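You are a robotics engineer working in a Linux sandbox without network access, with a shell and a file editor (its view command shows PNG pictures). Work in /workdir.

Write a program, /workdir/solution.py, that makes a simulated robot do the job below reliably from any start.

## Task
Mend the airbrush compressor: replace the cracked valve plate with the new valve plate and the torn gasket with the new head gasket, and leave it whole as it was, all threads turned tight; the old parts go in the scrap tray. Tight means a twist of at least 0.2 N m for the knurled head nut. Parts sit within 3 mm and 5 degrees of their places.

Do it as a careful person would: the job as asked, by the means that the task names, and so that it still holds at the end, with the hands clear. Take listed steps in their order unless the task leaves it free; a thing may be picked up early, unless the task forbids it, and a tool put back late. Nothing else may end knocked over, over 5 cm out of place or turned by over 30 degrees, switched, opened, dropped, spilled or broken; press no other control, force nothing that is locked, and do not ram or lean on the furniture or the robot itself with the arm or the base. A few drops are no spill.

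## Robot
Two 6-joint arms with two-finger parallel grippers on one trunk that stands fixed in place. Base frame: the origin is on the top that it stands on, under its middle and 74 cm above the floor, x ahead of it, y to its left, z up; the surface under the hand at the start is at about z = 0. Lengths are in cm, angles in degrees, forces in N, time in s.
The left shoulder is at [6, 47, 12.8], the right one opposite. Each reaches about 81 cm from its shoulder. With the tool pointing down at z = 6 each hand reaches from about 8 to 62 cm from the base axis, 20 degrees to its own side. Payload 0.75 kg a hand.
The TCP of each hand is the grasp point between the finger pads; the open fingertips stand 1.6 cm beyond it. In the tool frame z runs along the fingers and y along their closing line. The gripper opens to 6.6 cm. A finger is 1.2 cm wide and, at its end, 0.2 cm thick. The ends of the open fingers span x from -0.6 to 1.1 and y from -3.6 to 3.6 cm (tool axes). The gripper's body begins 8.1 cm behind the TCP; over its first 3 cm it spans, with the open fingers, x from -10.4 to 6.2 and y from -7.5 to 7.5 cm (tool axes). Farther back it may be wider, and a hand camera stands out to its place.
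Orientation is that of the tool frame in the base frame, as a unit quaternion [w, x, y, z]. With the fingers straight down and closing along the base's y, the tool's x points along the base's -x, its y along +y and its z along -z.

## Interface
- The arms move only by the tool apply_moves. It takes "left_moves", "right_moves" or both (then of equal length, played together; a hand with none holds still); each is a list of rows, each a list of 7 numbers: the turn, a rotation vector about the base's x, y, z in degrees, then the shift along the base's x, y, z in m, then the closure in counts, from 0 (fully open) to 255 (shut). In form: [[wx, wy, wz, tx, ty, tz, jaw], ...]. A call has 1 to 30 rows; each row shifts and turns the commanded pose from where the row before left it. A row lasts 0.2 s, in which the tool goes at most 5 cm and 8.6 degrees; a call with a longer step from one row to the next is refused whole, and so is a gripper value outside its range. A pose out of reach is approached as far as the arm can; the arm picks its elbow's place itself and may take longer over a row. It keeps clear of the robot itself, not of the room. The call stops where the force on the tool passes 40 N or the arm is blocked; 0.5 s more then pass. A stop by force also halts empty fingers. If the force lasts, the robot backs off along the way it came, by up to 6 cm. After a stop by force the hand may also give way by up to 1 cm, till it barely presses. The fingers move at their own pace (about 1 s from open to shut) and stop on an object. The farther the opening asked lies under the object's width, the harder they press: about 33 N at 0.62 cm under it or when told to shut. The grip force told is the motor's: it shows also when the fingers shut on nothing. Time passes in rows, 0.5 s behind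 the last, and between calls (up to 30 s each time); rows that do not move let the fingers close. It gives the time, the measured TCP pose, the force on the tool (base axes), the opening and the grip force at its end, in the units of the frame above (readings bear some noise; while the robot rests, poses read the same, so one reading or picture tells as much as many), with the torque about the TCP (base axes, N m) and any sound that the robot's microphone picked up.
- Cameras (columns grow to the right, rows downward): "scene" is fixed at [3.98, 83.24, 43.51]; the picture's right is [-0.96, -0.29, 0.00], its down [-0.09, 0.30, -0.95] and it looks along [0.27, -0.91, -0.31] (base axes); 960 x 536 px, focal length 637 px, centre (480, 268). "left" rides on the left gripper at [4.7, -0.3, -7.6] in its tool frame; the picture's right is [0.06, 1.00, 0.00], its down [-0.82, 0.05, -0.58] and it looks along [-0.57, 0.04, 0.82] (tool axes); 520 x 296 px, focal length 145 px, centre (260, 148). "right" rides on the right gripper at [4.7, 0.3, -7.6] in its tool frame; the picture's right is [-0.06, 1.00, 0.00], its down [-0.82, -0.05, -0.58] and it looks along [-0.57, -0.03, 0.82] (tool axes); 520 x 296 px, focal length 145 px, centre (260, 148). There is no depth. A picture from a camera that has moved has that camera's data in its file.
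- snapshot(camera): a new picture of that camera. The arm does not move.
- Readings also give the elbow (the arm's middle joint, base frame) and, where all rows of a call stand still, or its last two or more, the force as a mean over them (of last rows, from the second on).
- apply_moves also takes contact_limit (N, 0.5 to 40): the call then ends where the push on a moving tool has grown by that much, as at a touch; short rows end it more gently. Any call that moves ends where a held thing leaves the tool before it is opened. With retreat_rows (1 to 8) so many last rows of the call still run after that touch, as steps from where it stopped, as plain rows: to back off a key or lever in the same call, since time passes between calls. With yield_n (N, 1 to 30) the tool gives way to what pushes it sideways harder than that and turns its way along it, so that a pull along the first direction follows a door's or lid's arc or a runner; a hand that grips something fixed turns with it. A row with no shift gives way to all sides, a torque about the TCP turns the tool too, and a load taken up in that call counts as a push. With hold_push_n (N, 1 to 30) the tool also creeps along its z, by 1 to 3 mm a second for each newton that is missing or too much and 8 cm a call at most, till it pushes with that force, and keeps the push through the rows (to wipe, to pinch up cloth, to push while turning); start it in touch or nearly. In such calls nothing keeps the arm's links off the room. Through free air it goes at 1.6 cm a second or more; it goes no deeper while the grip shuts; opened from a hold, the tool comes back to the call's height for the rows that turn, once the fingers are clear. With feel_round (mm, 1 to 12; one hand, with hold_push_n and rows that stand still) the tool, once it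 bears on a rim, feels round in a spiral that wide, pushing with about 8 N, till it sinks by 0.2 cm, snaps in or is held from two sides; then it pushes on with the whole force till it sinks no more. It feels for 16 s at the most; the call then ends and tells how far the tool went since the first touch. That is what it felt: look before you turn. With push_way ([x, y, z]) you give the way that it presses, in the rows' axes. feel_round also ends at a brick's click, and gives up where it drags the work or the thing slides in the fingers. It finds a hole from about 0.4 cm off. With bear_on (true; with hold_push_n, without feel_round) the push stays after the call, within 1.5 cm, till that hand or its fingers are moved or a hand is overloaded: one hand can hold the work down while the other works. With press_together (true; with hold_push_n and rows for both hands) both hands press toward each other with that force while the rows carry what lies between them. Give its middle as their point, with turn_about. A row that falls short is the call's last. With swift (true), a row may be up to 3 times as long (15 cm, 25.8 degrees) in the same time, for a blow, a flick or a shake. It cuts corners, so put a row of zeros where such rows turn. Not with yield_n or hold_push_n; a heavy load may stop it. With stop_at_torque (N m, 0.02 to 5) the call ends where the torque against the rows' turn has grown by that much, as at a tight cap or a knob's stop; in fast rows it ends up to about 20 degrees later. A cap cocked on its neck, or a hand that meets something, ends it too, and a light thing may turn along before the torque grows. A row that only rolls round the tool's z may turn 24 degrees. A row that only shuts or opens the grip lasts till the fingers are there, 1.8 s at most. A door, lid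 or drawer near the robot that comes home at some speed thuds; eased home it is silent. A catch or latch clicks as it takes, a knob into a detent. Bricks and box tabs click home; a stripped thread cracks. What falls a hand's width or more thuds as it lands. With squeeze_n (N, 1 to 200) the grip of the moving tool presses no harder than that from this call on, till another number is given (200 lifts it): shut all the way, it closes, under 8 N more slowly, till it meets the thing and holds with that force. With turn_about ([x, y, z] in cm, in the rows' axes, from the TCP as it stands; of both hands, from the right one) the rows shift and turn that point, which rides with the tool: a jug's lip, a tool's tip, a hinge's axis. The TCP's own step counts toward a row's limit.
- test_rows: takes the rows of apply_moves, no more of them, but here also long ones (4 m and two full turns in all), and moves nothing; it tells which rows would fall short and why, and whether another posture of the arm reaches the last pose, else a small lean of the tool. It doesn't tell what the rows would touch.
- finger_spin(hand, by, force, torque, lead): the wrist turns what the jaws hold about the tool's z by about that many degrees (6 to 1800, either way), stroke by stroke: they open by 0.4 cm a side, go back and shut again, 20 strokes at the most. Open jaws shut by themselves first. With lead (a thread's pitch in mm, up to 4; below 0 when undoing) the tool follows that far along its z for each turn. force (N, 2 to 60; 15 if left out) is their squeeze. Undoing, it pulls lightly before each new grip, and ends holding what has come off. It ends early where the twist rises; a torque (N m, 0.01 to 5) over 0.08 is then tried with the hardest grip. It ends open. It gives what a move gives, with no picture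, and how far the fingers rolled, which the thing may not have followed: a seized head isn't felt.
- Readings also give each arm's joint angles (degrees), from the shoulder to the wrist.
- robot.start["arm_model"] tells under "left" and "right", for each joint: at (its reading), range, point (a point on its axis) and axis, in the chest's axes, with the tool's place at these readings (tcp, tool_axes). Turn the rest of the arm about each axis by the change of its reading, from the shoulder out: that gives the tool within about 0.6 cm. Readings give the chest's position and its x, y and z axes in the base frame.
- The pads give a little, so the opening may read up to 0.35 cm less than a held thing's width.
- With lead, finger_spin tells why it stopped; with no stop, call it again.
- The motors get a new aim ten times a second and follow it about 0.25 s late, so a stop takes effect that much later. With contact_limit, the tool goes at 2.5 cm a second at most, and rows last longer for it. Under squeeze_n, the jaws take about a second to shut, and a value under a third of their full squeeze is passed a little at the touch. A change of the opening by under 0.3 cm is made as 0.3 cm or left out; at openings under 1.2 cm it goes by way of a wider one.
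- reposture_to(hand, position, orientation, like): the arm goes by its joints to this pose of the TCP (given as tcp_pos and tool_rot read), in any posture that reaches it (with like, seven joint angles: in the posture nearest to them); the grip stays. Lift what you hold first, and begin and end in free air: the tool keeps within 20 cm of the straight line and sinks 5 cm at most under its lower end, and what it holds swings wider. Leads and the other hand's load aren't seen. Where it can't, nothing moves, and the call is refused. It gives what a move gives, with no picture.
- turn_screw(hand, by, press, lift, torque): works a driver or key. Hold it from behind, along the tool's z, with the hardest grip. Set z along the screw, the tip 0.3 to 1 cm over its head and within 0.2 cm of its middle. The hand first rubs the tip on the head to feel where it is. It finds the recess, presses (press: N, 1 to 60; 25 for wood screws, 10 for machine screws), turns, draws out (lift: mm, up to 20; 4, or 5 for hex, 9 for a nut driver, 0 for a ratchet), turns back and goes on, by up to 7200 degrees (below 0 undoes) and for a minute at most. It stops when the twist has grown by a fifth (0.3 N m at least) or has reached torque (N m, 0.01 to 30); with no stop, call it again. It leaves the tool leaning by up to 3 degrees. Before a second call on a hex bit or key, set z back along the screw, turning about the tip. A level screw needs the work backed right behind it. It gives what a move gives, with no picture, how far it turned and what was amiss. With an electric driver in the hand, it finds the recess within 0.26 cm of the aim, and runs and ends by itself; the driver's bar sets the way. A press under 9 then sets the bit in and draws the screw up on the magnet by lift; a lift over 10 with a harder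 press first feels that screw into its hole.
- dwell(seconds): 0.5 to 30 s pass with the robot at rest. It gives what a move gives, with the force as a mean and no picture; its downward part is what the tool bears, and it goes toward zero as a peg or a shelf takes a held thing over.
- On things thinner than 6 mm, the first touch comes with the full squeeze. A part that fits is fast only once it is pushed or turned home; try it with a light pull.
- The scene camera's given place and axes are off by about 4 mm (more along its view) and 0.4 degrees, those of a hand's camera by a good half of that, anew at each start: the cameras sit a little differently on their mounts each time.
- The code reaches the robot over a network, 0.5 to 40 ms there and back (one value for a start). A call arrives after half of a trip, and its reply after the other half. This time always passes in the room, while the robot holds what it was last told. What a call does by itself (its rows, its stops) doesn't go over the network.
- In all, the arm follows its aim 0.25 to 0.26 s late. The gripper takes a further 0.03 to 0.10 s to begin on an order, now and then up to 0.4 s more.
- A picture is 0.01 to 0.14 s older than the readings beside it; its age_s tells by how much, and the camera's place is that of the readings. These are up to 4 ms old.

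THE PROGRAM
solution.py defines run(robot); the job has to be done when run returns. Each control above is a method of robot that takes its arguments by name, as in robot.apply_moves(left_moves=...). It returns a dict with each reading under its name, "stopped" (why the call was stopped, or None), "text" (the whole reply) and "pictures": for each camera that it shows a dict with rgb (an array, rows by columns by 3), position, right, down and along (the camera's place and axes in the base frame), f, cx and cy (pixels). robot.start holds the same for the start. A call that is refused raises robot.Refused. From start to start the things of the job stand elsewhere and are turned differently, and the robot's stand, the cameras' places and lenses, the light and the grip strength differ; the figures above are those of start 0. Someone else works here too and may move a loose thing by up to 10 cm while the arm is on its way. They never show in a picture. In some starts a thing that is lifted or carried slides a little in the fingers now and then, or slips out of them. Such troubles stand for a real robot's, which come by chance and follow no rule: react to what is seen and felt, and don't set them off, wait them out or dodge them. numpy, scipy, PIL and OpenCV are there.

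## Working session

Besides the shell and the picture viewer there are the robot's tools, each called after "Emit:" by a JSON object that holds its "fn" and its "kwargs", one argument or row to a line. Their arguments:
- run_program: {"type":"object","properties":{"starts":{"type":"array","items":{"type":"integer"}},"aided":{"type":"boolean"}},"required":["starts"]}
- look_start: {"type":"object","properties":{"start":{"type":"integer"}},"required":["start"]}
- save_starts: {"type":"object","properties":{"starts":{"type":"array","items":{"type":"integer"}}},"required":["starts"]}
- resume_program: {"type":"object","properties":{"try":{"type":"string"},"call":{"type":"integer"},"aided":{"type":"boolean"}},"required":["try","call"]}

Start 0 reads:
time: 0.0
left_tcp_pos: [27.13, 10.22, 34.41]
left_tool_rot: [-0.005, 0.003, 1.0, 0.009]
left_wrist_force: [-0.6, -0.6, 0.0]
left_ft_torque: [-0.01, 0.01, -0.04]
left_grip_width: 6.6
left_finger_force: 0.0
left_joint angles: [60.1, 24.8, 0.0, 31.0, 0.0, 125.4, 59.8]
left_elbow: [15.01, 31.41, 37.49]
right_tcp_pos: [26.43, -11.66, 34.46]
right_tool_rot: [-0.005, -0.003, 1.0, -0.008]
right_wrist_force: [0.6, 0.6, -0.6]
right_ft_torque: [-0.02, -0.01, 0.01]
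right_grip_width: 6.6
right_finger_force: 0.1
right_joint angles: [59.9, 18.7, 0.0, 41.1, 0.1, 121.3, 59.6]
right_elbow: [13.6, -33.8, 39.31]
chest position: [0.01, -0.01, 12.82]
chest axes: [[1.0, 0.0, 0.0], [0.0, 1.0, 0.0], [0.0, 0.0, 1.0]]
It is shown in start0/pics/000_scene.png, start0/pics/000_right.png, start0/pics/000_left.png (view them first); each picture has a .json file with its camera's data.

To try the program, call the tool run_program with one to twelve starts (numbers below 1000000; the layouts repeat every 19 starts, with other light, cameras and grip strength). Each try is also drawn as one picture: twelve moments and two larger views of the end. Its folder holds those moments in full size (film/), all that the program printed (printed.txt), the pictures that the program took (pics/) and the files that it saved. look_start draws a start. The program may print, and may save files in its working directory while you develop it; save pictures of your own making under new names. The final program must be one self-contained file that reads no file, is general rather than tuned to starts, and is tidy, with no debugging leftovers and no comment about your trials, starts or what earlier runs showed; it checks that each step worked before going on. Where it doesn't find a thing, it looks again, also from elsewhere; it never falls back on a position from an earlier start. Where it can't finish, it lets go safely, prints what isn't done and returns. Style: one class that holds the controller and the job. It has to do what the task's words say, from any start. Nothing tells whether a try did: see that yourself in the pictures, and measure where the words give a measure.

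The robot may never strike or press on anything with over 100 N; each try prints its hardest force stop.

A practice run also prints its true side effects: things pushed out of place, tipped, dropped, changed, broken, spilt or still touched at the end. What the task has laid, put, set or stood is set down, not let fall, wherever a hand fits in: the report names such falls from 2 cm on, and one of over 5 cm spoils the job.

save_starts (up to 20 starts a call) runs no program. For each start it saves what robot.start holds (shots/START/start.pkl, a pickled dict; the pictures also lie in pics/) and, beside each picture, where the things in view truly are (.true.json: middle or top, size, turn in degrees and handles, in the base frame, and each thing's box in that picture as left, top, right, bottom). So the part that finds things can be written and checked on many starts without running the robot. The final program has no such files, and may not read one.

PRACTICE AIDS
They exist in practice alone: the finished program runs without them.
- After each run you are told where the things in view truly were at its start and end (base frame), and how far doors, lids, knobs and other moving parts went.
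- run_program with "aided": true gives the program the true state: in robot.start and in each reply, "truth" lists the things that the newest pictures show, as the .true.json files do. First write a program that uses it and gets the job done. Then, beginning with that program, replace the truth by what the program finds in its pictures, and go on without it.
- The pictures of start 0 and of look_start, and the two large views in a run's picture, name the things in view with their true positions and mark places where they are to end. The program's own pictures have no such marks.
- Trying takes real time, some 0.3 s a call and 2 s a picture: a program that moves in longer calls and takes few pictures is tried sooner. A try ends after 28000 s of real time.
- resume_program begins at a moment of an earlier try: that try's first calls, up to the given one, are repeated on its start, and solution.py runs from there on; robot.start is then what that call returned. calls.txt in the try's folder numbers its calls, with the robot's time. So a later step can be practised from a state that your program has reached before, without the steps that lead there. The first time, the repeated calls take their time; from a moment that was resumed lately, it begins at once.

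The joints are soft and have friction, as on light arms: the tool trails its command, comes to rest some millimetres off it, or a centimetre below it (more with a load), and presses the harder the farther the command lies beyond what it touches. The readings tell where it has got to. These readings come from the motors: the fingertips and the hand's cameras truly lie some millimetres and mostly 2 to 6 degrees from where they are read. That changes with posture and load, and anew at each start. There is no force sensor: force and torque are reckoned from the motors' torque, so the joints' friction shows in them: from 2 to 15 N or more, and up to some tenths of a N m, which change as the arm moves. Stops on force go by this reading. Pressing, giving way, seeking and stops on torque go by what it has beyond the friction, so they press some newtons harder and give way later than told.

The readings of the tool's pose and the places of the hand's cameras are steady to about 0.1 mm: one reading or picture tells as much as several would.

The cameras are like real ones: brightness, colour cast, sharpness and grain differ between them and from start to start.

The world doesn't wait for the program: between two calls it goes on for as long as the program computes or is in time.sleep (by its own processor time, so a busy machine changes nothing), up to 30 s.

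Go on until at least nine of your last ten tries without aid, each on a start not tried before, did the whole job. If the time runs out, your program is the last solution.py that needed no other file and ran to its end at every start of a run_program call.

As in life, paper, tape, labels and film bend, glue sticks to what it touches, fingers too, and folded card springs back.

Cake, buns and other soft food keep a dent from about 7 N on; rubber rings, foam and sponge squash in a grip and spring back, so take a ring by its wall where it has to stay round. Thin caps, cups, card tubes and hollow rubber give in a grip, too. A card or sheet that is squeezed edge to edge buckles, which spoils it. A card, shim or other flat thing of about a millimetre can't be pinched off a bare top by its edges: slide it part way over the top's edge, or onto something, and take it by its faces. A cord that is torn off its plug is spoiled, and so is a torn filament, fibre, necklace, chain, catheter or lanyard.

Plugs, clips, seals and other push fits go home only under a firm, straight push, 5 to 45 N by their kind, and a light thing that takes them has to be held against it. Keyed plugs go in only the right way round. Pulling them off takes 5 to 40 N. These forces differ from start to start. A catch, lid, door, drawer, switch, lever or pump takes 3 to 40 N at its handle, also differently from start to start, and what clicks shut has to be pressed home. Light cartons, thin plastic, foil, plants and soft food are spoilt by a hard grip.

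```bash
cd /workdir; ls -laR . | head -50; cat start0/pics/*.json; nproc; free -g; python3 -V
```

```text
.:
total 16
drwxr-xr-x  4 agent agent 4096 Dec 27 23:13 .
drwxr-xr-x 22 root  root  4096 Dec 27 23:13 ..
drwxr-xr-x  2 agent agent 4096 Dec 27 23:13 pics
drwxr-xr-x  3 agent agent 4096 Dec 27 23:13 start0

./pics:
total 8
drwxr-xr-x 2 agent agent 4096 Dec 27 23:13 .
drwxr-xr-x 4 agent agent 4096 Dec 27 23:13 ..

./start0:
total 12
drwxr-xr-x 3 agent agent 4096 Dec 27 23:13 .
drwxr-xr-x 4 agent agent 4096 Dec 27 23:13 ..
drwxr-xr-x 2 agent agent 4096 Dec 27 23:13 pics

./start0/pics:
total 1224
drwxr-xr-x 2 agent agent   4096 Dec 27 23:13 .
drwxr-xr-x 3 agent agent   4096 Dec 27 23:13 ..
-rw-r--r-- 1 agent agent    193 Jan  1  1970 000_left.json
-rw-r--r-- 1 agent agent 246010 Jan  1  1970 000_left.png
-rw-r--r-- 1 agent agent    196 Jan  1  1970 000_right.json
-rw-r--r-- 1 agent agent 237797 Jan  1  1970 000_right.png
-rw-r--r-- 1 agent agent    195 Jan  1  1970 000_scene.json
-rw-r--r-- 1 agent agent 739695 Jan  1  1970 000_scene.png
{"position": [22.51, 9.82, 41.98], "right": [-0.056, 0.9983, 0.0181], "down": [0.8231, 0.0359, 0.5668], "along": [0.5652, 0.0466, -0.8237], "f": 145.0, "cx": 260.0, "cy": 148.0, "age_s": 0.035}{"position": [21.74, -11.28, 42.08], "right": [0.0529, 0.9984, -0.018], "down": [0.823, -0.0333, 0.5671], "along": [0.5656, -0.0447, -0.8235], "f": 145.0, "cx": 260.0, "cy": 148.0, "age_s": 0.038}{"position": [3.98, 83.24, 43.51], "right": [-0.9576, -0.2882, 0.0], "down": [-0.0901, 0.2993, -0.9499], "along": [0.2737, -0.9096, -0.3125], "f": 636.9, "cx": 480.0, "cy": 268.0, "age_s": 0.036}2
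               total        used        free      shared  buff/cache   available
Mem:               3           0           3           0           0           3
Swap:              0           0           0
Python 3.13.15
```

View /workdir/start0/pics/000_scene.png

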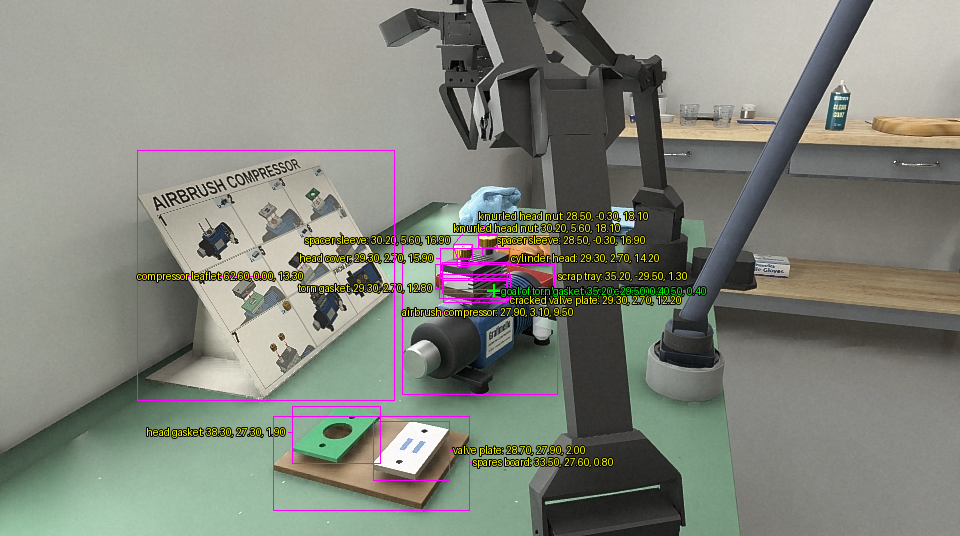

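View /workdir/start0/pics/000_right.png

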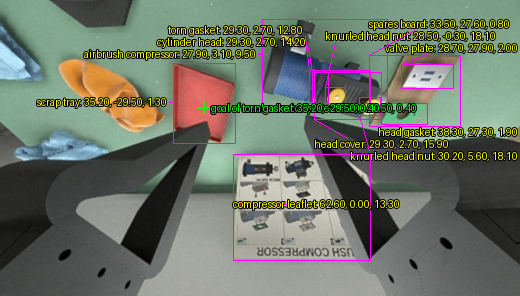

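View /workdir/start0/pics/000_left.png

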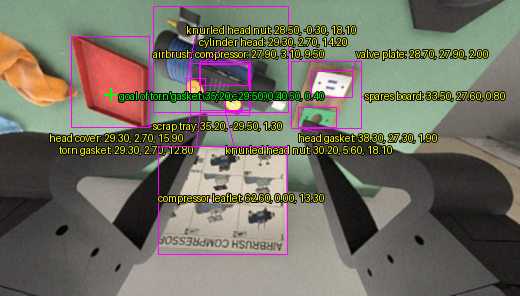

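Emit:
{"fn": "save_starts", "kwargs": {
  "starts": [0,1,2,3,4,5,6,7,8,9,10,11,12,13,14,15,16,17,18]
}}

```text
shots/0: start.pkl, pics/000_scene.true.json, pics/000_right.true.json, pics/000_left.true.json
shots/1: start.pkl, pics/000_scene.true.json, pics/000_right.true.json, pics/000_left.true.json
shots/2: start.pkl, pics/000_scene.true.json, pics/000_right.true.json, pics/000_left.true.json
shots/3: start.pkl, pics/000_scene.true.json, pics/000_right.true.json, pics/000_left.true.json
shots/4: start.pkl, pics/000_scene.true.json, pics/000_right.true.json, pics/000_left.true.json
shots/5: start.pkl, pics/000_scene.true.json, pics/000_right.true.json, pics/000_left.true.json
shots/6: start.pkl, pics/000_scene.true.json, pics/000_right.true.json, pics/000_left.true.json
shots/7: start.pkl, pics/000_scene.true.json, pics/000_right.true.json, pics/000_left.true.json
shots/8: start.pkl, pics/000_scene.true.json, pics/000_right.true.json, pics/000_left.true.json
shots/9: start.pkl, pics/000_scene.true.json, pics/000_right.true.json, pics/000_left.true.json
shots/10: start.pkl, pics/000_scene.true.json, pics/000_right.true.json, pics/000_left.true.json
shots/11: start.pkl, pics/000_scene.true.json, pics/000_right.true.json, pics/000_left.true.json
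shots/12: start.pkl, pics/000_scene.true.json, pics/000_right.true.json, pics/000_left.true.json
shots/13: start.pkl, pics/000_scene.true.json, pics/000_right.true.json, pics/000_left.true.json
shots/14: start.pkl, pics/000_scene.true.json, pics/000_right.true.json, pics/000_left.true.json
shots/15: start.pkl, pics/000_scene.true.json, pics/000_right.true.json, pics/000_left.true.json
shots/16: start.pkl, pics/000_scene.true.json, pics/000_right.true.json, pics/000_left.true.json
shots/17: start.pkl, pics/000_scene.true.json, pics/000_right.true.json, pics/000_left.true.json
shots/18: start.pkl, pics/000_scene.true.json, pics/000_right.true.json, pics/000_left.true.json
```

```bash
cd /workdir; ls -R shots/0; cat shots/0/pics/000_scene.true.json; python3 -c "
import pickle
d=pickle.load(open('shots/0/start.pkl','rb'))
for k,v in d.items():
    if k=='pictures':
        for c,p in v.items(): print(c,{a:(b if a!='rgb' else b.shape) for a,b in p.items()})
    else: print(k,repr(v))
"; pip list 2>/dev/null
```

```text
shots/0:
pics
start.pkl

shots/0/pics:
000_left.json
000_left.png
000_left.true.json
000_right.json
000_right.png
000_right.true.json
000_scene.json
000_scene.png
000_scene.true.json
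{"time_s": 0.0, "things": [{"name": "airbrush compressor", "centre": [27.9, 3.1, 9.5], "size": [28.4, 15.0, 19.0], "yaw": -106.0, "tilt": 0, "foot_top_z": [0.0, 19.0], "box": [402, 235, 557, 394]}, {"name": "valve plate", "centre": [28.7, 27.9, 2.0], "size": [8.8, 5.0, 0.8], "yaw": -94.0, "tilt": 0, "foot_top_z": [1.6, 2.4], "box": [373, 421, 449, 480]}, {"name": "head gasket", "centre": [38.3, 27.3, 1.9], "size": [9.4, 5.8, 0.5], "yaw": -94.0, "tilt": 0, "foot_top_z": [1.6, 2.1], "box": [292, 406, 380, 463]}, {"name": "cylinder head", "centre": [29.3, 2.7, 14.2], "size": [8.8, 5.2, 2.2], "yaw": -106.0, "tilt": 0, "foot_top_z": [13.1, 15.3], "box": [442, 262, 507, 293]}, {"name": "head cover", "centre": [29.3, 2.7, 15.9], "size": [9.2, 5.6, 1.2], "yaw": -106.0, "tilt": 0, "foot_top_z": [15.3, 16.4], "box": [440, 248, 509, 278]}, {"name": "spacer sleeve", "centre": [30.2, 5.6, 16.9], "size": [1.6, 1.6, 1.2], "yaw": -106.0, "tilt": 0, "foot_top_z": [16.3, 17.5], "box": [457, 258, 469, 266]}, {"name": "spacer sleeve", "centre": [28.5, -0.3, 16.9], "size": [1.6, 1.6, 1.2], "yaw": -106.0, "tilt": 0, "foot_top_z": [16.3, 17.5], "box": [482, 247, 493, 255]}, {"name": "knurled head nut", "centre": [30.2, 5.6, 18.1], "size": [2.6, 2.6, 1.3], "yaw": -106.0, "tilt": 0, "foot_top_z": [17.5, 18.8], "box": [453, 244, 472, 259]}, {"name": "knurled head nut", "centre": [28.5, -0.3, 18.1], "size": [2.6, 2.6, 1.3], "yaw": -106.0, "tilt": 0, "foot_top_z": [17.5, 18.8], "box": [478, 234, 497, 248]}, {"name": "cracked valve plate", "centre": [29.3, 2.7, 12.2], "size": [8.8, 5.0, 0.8], "yaw": -106.0, "tilt": 0, "foot_top_z": [11.8, 12.6], "box": [443, 280, 506, 302]}, {"name": "torn gasket", "centre": [29.3, 2.7, 12.8], "size": [9.4, 5.8, 0.5], "yaw": -106.0, "tilt": 0, "foot_top_z": [12.6, 13.1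], "box": [439, 274, 510, 298]}, {"name": "scrap tray inside", "top": [35.2, -29.5, 0.4], "size": [14.0, 18.0], "yaw": -111.0}, {"name": "spares board", "centre": [33.5, 27.6, 0.8], "size": [13.0, 18.0, 1.6], "yaw": -94.0, "tilt": 0, "foot_top_z": [0.0, 1.6], "box": [273, 416, 469, 510]}, {"name": "scrap tray", "centre": [35.2, -29.5, 1.3], "size": [15.0, 19.0, 2.5], "yaw": -111.0, "tilt": 0, "foot_top_z": [0.0, 2.5], "box": [435, 264, 554, 289]}, {"name": "compressor leaflet", "centre": [62.6, 0.0, 13.3], "size": [42.0, 19.3, 26.5], "yaw": -90.0, "tilt": 0, "foot_top_z": [0.0, 26.5], "box": [137, 150, 394, 400]}]}stopped None
text 'time: 0.0\nleft_tcp_pos: [27.13, 10.22, 34.41]\nleft_tool_rot: [-0.005, 0.003, 1.0, 0.009]\nleft_wrist_force: [-0.6, -0.6, 0.0]\nleft_ft_torque: [-0.01, 0.01, -0.04]\nleft_grip_width: 6.6\nleft_finger_force: 0.0\nleft_joint angles: [60.1, 24.8, 0.0, 31.0, 0.0, 125.4, 59.8]\nleft_elbow: [15.01, 31.41, 37.49]\nright_tcp_pos: [26.43, -11.66, 34.46]\nright_tool_rot: [-0.005, -0.003, 1.0, -0.008]\nright_wrist_force: [0.6, 0.6, -0.6]\nright_ft_torque: [-0.02, -0.01, 0.01]\nright_grip_width: 6.6\nright_finger_force: 0.1\nright_joint angles: [59.9, 18.7, 0.0, 41.1, 0.1, 121.3, 59.6]\nright_elbow: [13.6, -33.8, 39.31]\nchest position: [0.01, -0.01, 12.82]\nchest axes: [[1.0, 0.0, 0.0], [0.0, 1.0, 0.0], [0.0, 0.0, 1.0]]'
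time 0.0
left_tcp_pos [27.13, 10.22, 34.41]
left_tool_rot [-0.005, 0.003, 1.0, 0.009]
left_wrist_force [-0.6, -0.6, 0.0]
left_ft_torque [-0.01, 0.01, -0.04]
left_grip_width 6.6
left_finger_force 0.0
left_joint angles [60.1, 24.8, 0.0, 31.0, 0.0, 125.4, 59.8]
left_elbow [15.01, 31.41, 37.49]
right_tcp_pos [26.43, -11.66, 34.46]
right_tool_rot [-0.005, -0.003, 1.0, -0.008]
right_wrist_force [0.6, 0.6, -0.6]
right_ft_torque [-0.02, -0.01, 0.01]
right_grip_width 6.6
right_finger_force 0.1
right_joint angles [59.9, 18.7, 0.0, 41.1, 0.1, 121.3, 59.6]
right_elbow [13.6, -33.8, 39.31]
chest position [0.01, -0.01, 12.82]
chest axes [[1.0, 0.0, 0.0], [0.0, 1.0, 0.0], [0.0, 0.0, 1.0]]
scene {'position': array([ 3.98, 83.24, 43.51]), 'right': array([-0.9576, -0.2882,  0.    ]), 'down': array([-0.0901,  0.2993, -0.9499]), 'along': array([ 0.2737, -0.9096, -0.3125]), 'f': 636.9, 'cx': 480.0, 'cy': 268.0, 'age_s': 0.036, 'rgb': (536, 960, 3)}
right {'position': array([ 21.74, -11.28,  42.08]), 'right': array([ 0.0529,  0.9984, -0.018 ]), 'down': array([ 0.823 , -0.0333,  0.5671]), 'along': array([ 0.5656, -0.0447, -0.8235]), 'f': 145.0, 'cx': 260.0, 'cy': 148.0, 'age_s': 0.038, 'rgb': (296, 520, 3)}
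left {'position': array([22.51,  9.82, 41.98]), 'right': array([-0.056 ,  0.9983,  0.0181]), 'down': array([0.8231, 0.0359, 0.5668]), 'along': array([ 0.5652,  0.0466, -0.8237]), 'f': 145.0, 'cx': 260.0, 'cy': 148.0, 'age_s': 0.035, 'rgb': (296, 520, 3)}
arm_model {'left': {'at': [60.14, 24.81, 0.01, 31.01, 0.03, 125.39, 59.85], 'range': [[-175.0, 175.0], [-104.0, 70.0], [0.0, 0.0], [2.0, 178.0], [-175.0, 175.0], [-105.0, 126.0], [-175.0, 175.0]], 'point': [[6.0, 47.0, -4.8], [6.0, 47.0, 0.0], [6.0, 47.0, 0.0], [14.96, 31.39, 24.73], [23.2, 17.04, 35.97], [27.32, 9.87, 41.58], [27.21, 10.06, 31.11]], 'axis': [[0.0, 0.0, -1.0], [0.8672, 0.4979, 0.0], [0.0, 0.0, 0.0], [0.8672, 0.4979, 0.0], [-0.412, 0.7175, -0.5617], [0.8673, 0.4977, -0.0004], [0.0109, -0.0182, 0.9998]], 'slides': [False, False, False, False, False, False, False], 'tcp': [27.11, 10.23, 21.61], 'tool_axes': [[-0.9999, 0.0045, 0.0102], [0.0046, 0.9998, 0.0182], [-0.0101, 0.0182, -0.9998]]}, 'right': {'at': [59.94, 18.71, 0.0, 41.06, 0.05, 121.35, 59.57], 'range': [[-175.0, 175.0], [-104.0, 70.0], [0.0, 0.0], [2.0, 178.0], [-175.0, 175.0], [-105.0, 126.0], [-175.0, 175.0]], 'point': [[6.0, -47.0, -4.8], [6.0, -47.0, 0.0], [6.0, -47.0, 0.0], [13.65, -33.79, 26.51], [22.3, -18.83, 36.58], [26.63, -11.35, 41.61], [26.52, -11.53, 31.14]], 'axis': [[0.0, 0.0, 1.0], [-0.8655, 0.5009, 0.0], [0.0, 0.0, 0.0], [-0.8655, 0.5009, 0.0], [0.4328, 0.7478, 0.5035], [-0.8657, 0.5005, 0.0008], [-0.0105, -0.0165, -0.9998]], 'slides': [False, False, False, False, False, False, False], 'tcp': [26.43, -11.68, 21.64], 'tool_axes': [[-0.9999, -0.006, 0.0098], [-0.0062, 0.9998, -0.0164], [-0.0097, -0.0165, -0.9998]]}}
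```

```bash
cd /workdir; python3 -c "
import json,pickle
for s in range(19):
    t=json.load(open(f'shots/{s}/pics/000_scene.true.json'))['things']
    d=pickle.load(open(f'shots/{s}/start.pkl','rb'))
    print('---',s, d['left_tcp_pos'],d['right_tcp_pos'],d['chest position'], d['scene']['position'], d['scene']['f'],d['left']['f'],d['right']['f'])
    for x in t:
        if x['name'] in ('spacer sleeve','torn gasket','cracked valve plate','scrap tray inside','cylinder head'): continue
        print('  ',x['name'],x.get('centre'),x['size'],x['yaw'])
"; python3 -c "
import numpy,scipy,cv2,PIL; print(numpy.__version__,scipy.__version__,cv2.__version__,PIL.__version__)"; python3 -c "import matplotlib; print(matplotlib.__version__)"; python3 -c "import mujoco"; which gcc g++
```

```text
2.3.5 1.16.1 4.12.0 12.3.0Traceback (most recent call last):
  File "<string>", line 6, in <module>
    print('---',s, d['left_tcp_pos'],d['right_tcp_pos'],d['chest position'], d['scene']['position'], d['scene']['f'],d['left']['f'],d['right']['f'])
                                                                             ~^^^^^^^^^
KeyError: 'scene'
Traceback (most recent call last):
  File "<string>", line 1, in <module>
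    import matplotlib; print(matplotlib.__version__)
    ^^^^^^^^^^^^^^^^^
ModuleNotFoundError: No module named 'matplotlib'
which: no gcc in (/usr/local/sbin:/usr/local/bin:/usr/sbin:/usr/bin:/sbin:/bin)
which: no g++ in (/usr/local/sbin:/usr/local/bin:/usr/sbin:/usr/bin:/sbin:/bin)
```

View /workdir/shots/0/pics/000_scene.png

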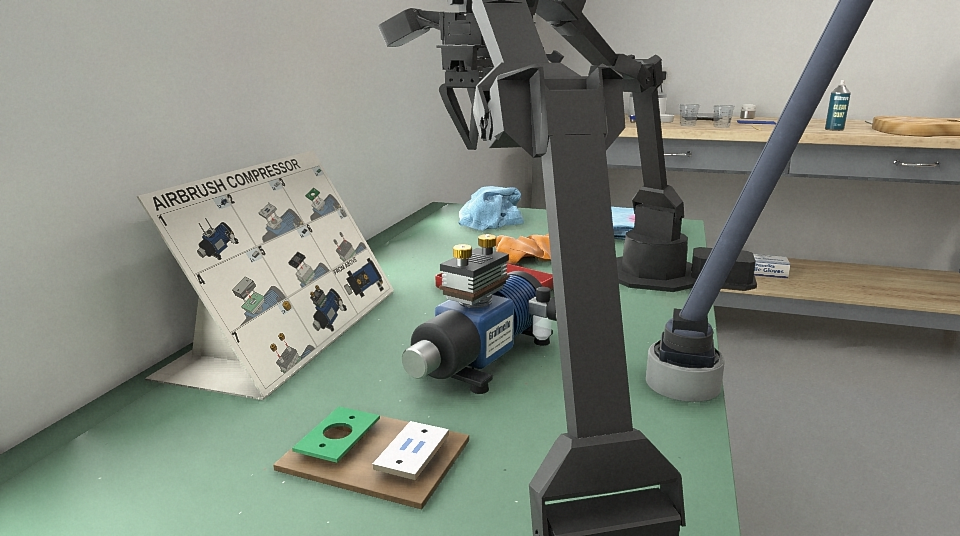

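```bash
cd /workdir; python3 -c "
import json,pickle
for s in range(19):
    t=json.load(open(f'shots/{s}/pics/000_scene.true.json'))['things']
    d=pickle.load(open(f'shots/{s}/start.pkl','rb'))
    P=d['pictures']
    print('---',s, d['left_tcp_pos'],d['right_tcp_pos'],d['chest position'], P['scene']['position'], P['scene']['f'],P['left']['f'],P['right']['f'], d['arm_model']['left']['point'][0])
    for x in t:
        if x['name'] in ('spacer sleeve','torn gasket','cracked valve plate','scrap tray inside','cylinder head'): continue
        print('  ',x['name'],x.get('centre'),x['size'],x['yaw'],end=';')
    print()
"
```

```text
--- 0 [27.13, 10.22, 34.41] [26.43, -11.66, 34.46] [0.01, -0.01, 12.82] [ 3.98 83.24 43.51] 636.9 145.0 145.0 [6.0, 47.0, -4.8]
   airbrush compressor [27.9, 3.1, 9.5] [28.4, 15.0, 19.0] -106.0;   valve plate [28.7, 27.9, 2.0] [8.8, 5.0, 0.8] -94.0;   head gasket [38.3, 27.3, 1.9] [9.4, 5.8, 0.5] -94.0;   head cover [29.3, 2.7, 15.9] [9.2, 5.6, 1.2] -106.0;   knurled head nut [30.2, 5.6, 18.1] [2.6, 2.6, 1.3] -106.0;   knurled head nut [28.5, -0.3, 18.1] [2.6, 2.6, 1.3] -106.0;   spares board [33.5, 27.6, 0.8] [13.0, 18.0, 1.6] -94.0;   scrap tray [35.2, -29.5, 1.3] [15.0, 19.0, 2.5] -111.0;   compressor leaflet [62.6, 0.0, 13.3] [42.0, 19.3, 26.5] -90.0;
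--- 1 [30.03, 46.89, 33.86] [29.58, -19.35, 34.47] [0.0, -0.0, 12.81] [-33.14 -63.26  57.83] 681.8 145.0 145.0 [6.0, 47.0, -4.8]
   airbrush compressor [22.2, -2.4, 9.5] [28.4, 15.0, 19.0] -121.0;   valve plate [28.2, 26.9, 2.0] [8.8, 5.0, 0.8] -80.0;   head gasket [37.6, 28.5, 1.9] [9.4, 5.8, 0.5] -80.0;   head cover [23.5, -3.1, 15.9] [9.2, 5.6, 1.2] -121.0;   knurled head nut [25.0, -0.5, 18.1] [2.6, 2.6, 1.3] -121.0;   knurled head nut [21.9, -5.8, 18.1] [2.6, 2.6, 1.3] -121.0;   scrap tray [33.6, -28.1, 1.3] [15.0, 19.0, 2.5] -87.0;   spares board [32.9, 27.7, 0.8] [13.0, 18.0, 1.6] -80.0;   compressor leaflet [63.0, -2.9, 13.3] [42.0, 19.3, 26.5] -90.0;
--- 2 [26.97, 10.61, 34.43] [25.82, -12.96, 34.42] [0.01, -0.01, 12.8] [-14.69 -81.51  40.69] 643.0 145.0 145.0 [6.0, 47.0, -4.8]
   airbrush compressor [24.9, 0.1, 9.5] [28.4, 15.0, 19.0] -126.0;   valve plate [28.2, 25.5, 2.0] [8.8, 5.0, 0.8] -84.0;   head gasket [37.7, 26.4, 1.9] [9.4, 5.8, 0.5] -84.0;   head cover [26.2, -0.7, 15.9] [9.2, 5.6, 1.2] -126.0;   knurled head nut [28.0, 1.8, 18.1] [2.6, 2.6, 1.3] -126.0;   knurled head nut [24.4, -3.2, 18.1] [2.6, 2.6, 1.3] -126.0;   scrap tray [30.9, -28.5, 1.3] [15.0, 19.0, 2.5] -78.0;   spares board [33.0, 26.0, 0.8] [13.0, 18.0, 1.6] -84.0;   compressor leaflet [61.1, -2.1, 13.3] [42.0, 19.3, 26.5] -92.0;
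--- 3 [26.74, 11.3, 34.41] [26.32, -12.01, 34.44] [-0.01, -0.01, 12.8] [-42.45 -57.39  42.07] 621.9 145.0 145.0 [6.0, 47.0, -4.8]
   airbrush compressor [26.2, 1.9, 9.5] [28.4, 15.0, 19.0] -78.0;   valve plate [22.2, 25.9, 2.0] [8.8, 5.0, 0.8] -86.0;   head gasket [31.8, 26.5, 1.9] [9.4, 5.8, 0.5] -86.0;   head cover [27.7, 2.2, 15.9] [9.2, 5.6, 1.2] -78.0;   knurled head nut [27.1, 5.3, 18.1] [2.6, 2.6, 1.3] -78.0;   knurled head nut [28.4, -0.8, 18.1] [2.6, 2.6, 1.3] -78.0;   spares board [27.0, 26.2, 0.8] [13.0, 18.0, 1.6] -86.0;   scrap tray [25.5, -28.1, 1.3] [15.0, 19.0, 2.5] -82.0;   compressor leaflet [56.7, -2.3, 13.3] [42.0, 19.3, 26.5] -94.0;
--- 4 [30.04, 46.92, 34.02] [27.52, -22.25, 34.53] [-0.0, 0.0, 12.8] [-4.91 91.89 41.23] 736.3 145.0 145.0 [6.0, 47.0, -4.8]
   airbrush compressor [37.6, -6.1, 9.5] [28.4, 15.0, 19.0] -96.0;   valve plate [28.2, 21.4, 2.0] [8.8, 5.0, 0.8] -103.0;   head gasket [37.5, 19.3, 1.9] [9.4, 5.8, 0.5] -103.0;   head cover [39.1, -6.3, 15.9] [9.2, 5.6, 1.2] -96.0;   knurled head nut [39.4, -3.2, 18.1] [2.6, 2.6, 1.3] -96.0;   knurled head nut [38.7, -9.4, 18.1] [2.6, 2.6, 1.3] -96.0;   scrap tray [29.7, -32.2, 1.3] [15.0, 19.0, 2.5] -94.0;   spares board [32.9, 20.4, 0.8] [13.0, 18.0, 1.6] -103.0;
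--- 5 [25.74, 13.31, 34.5] [30.02, -46.98, 32.41] [0.0, -0.01, 12.8] [ -49.45 -104.74   42.66] 736.3 145.0 145.0 [6.0, 47.0, -4.8]
   airbrush compressor [30.3, 2.8, 9.5] [28.4, 15.0, 19.0] -125.0;   valve plate [29.4, 27.1, 2.0] [8.8, 5.0, 0.8] -85.0;   head gasket [38.9, 27.9, 1.9] [9.4, 5.8, 0.5] -85.0;   head cover [31.5, 1.9, 15.9] [9.2, 5.6, 1.2] -125.0;   knurled head nut [33.3, 4.4, 18.1] [2.6, 2.6, 1.3] -125.0;   knurled head nut [29.7, -0.6, 18.1] [2.6, 2.6, 1.3] -125.0;Traceback (most recent call last):
  File "<string>", line 10, in <module>
    print('  ',x['name'],x.get('centre'),x['size'],x['yaw'],end=';')
                                         ~^^^^^^^^
KeyError: 'size'
```

```bash
cd /workdir; python3 -c "
from PIL import Image
W=Image.new('RGB',(640*3,357*4))
for s in range(12):
    W.paste(Image.open(f'shots/{s+1}/pics/000_scene.png').resize((640,357),Image.LANCZOS),((s%3)*640,(s//3)*357))
W.save('m1.png')
im=Image.open('shots/0/pics/000_scene.png')
im.crop((130,140,400,410)).resize((1080,1080),Image.LANCZOS).save('m2.png')
im.crop((390,220,570,400)).resize((1080,1080),Image.LANCZOS).save('m3.png')
"
```

```text
(no output)
```

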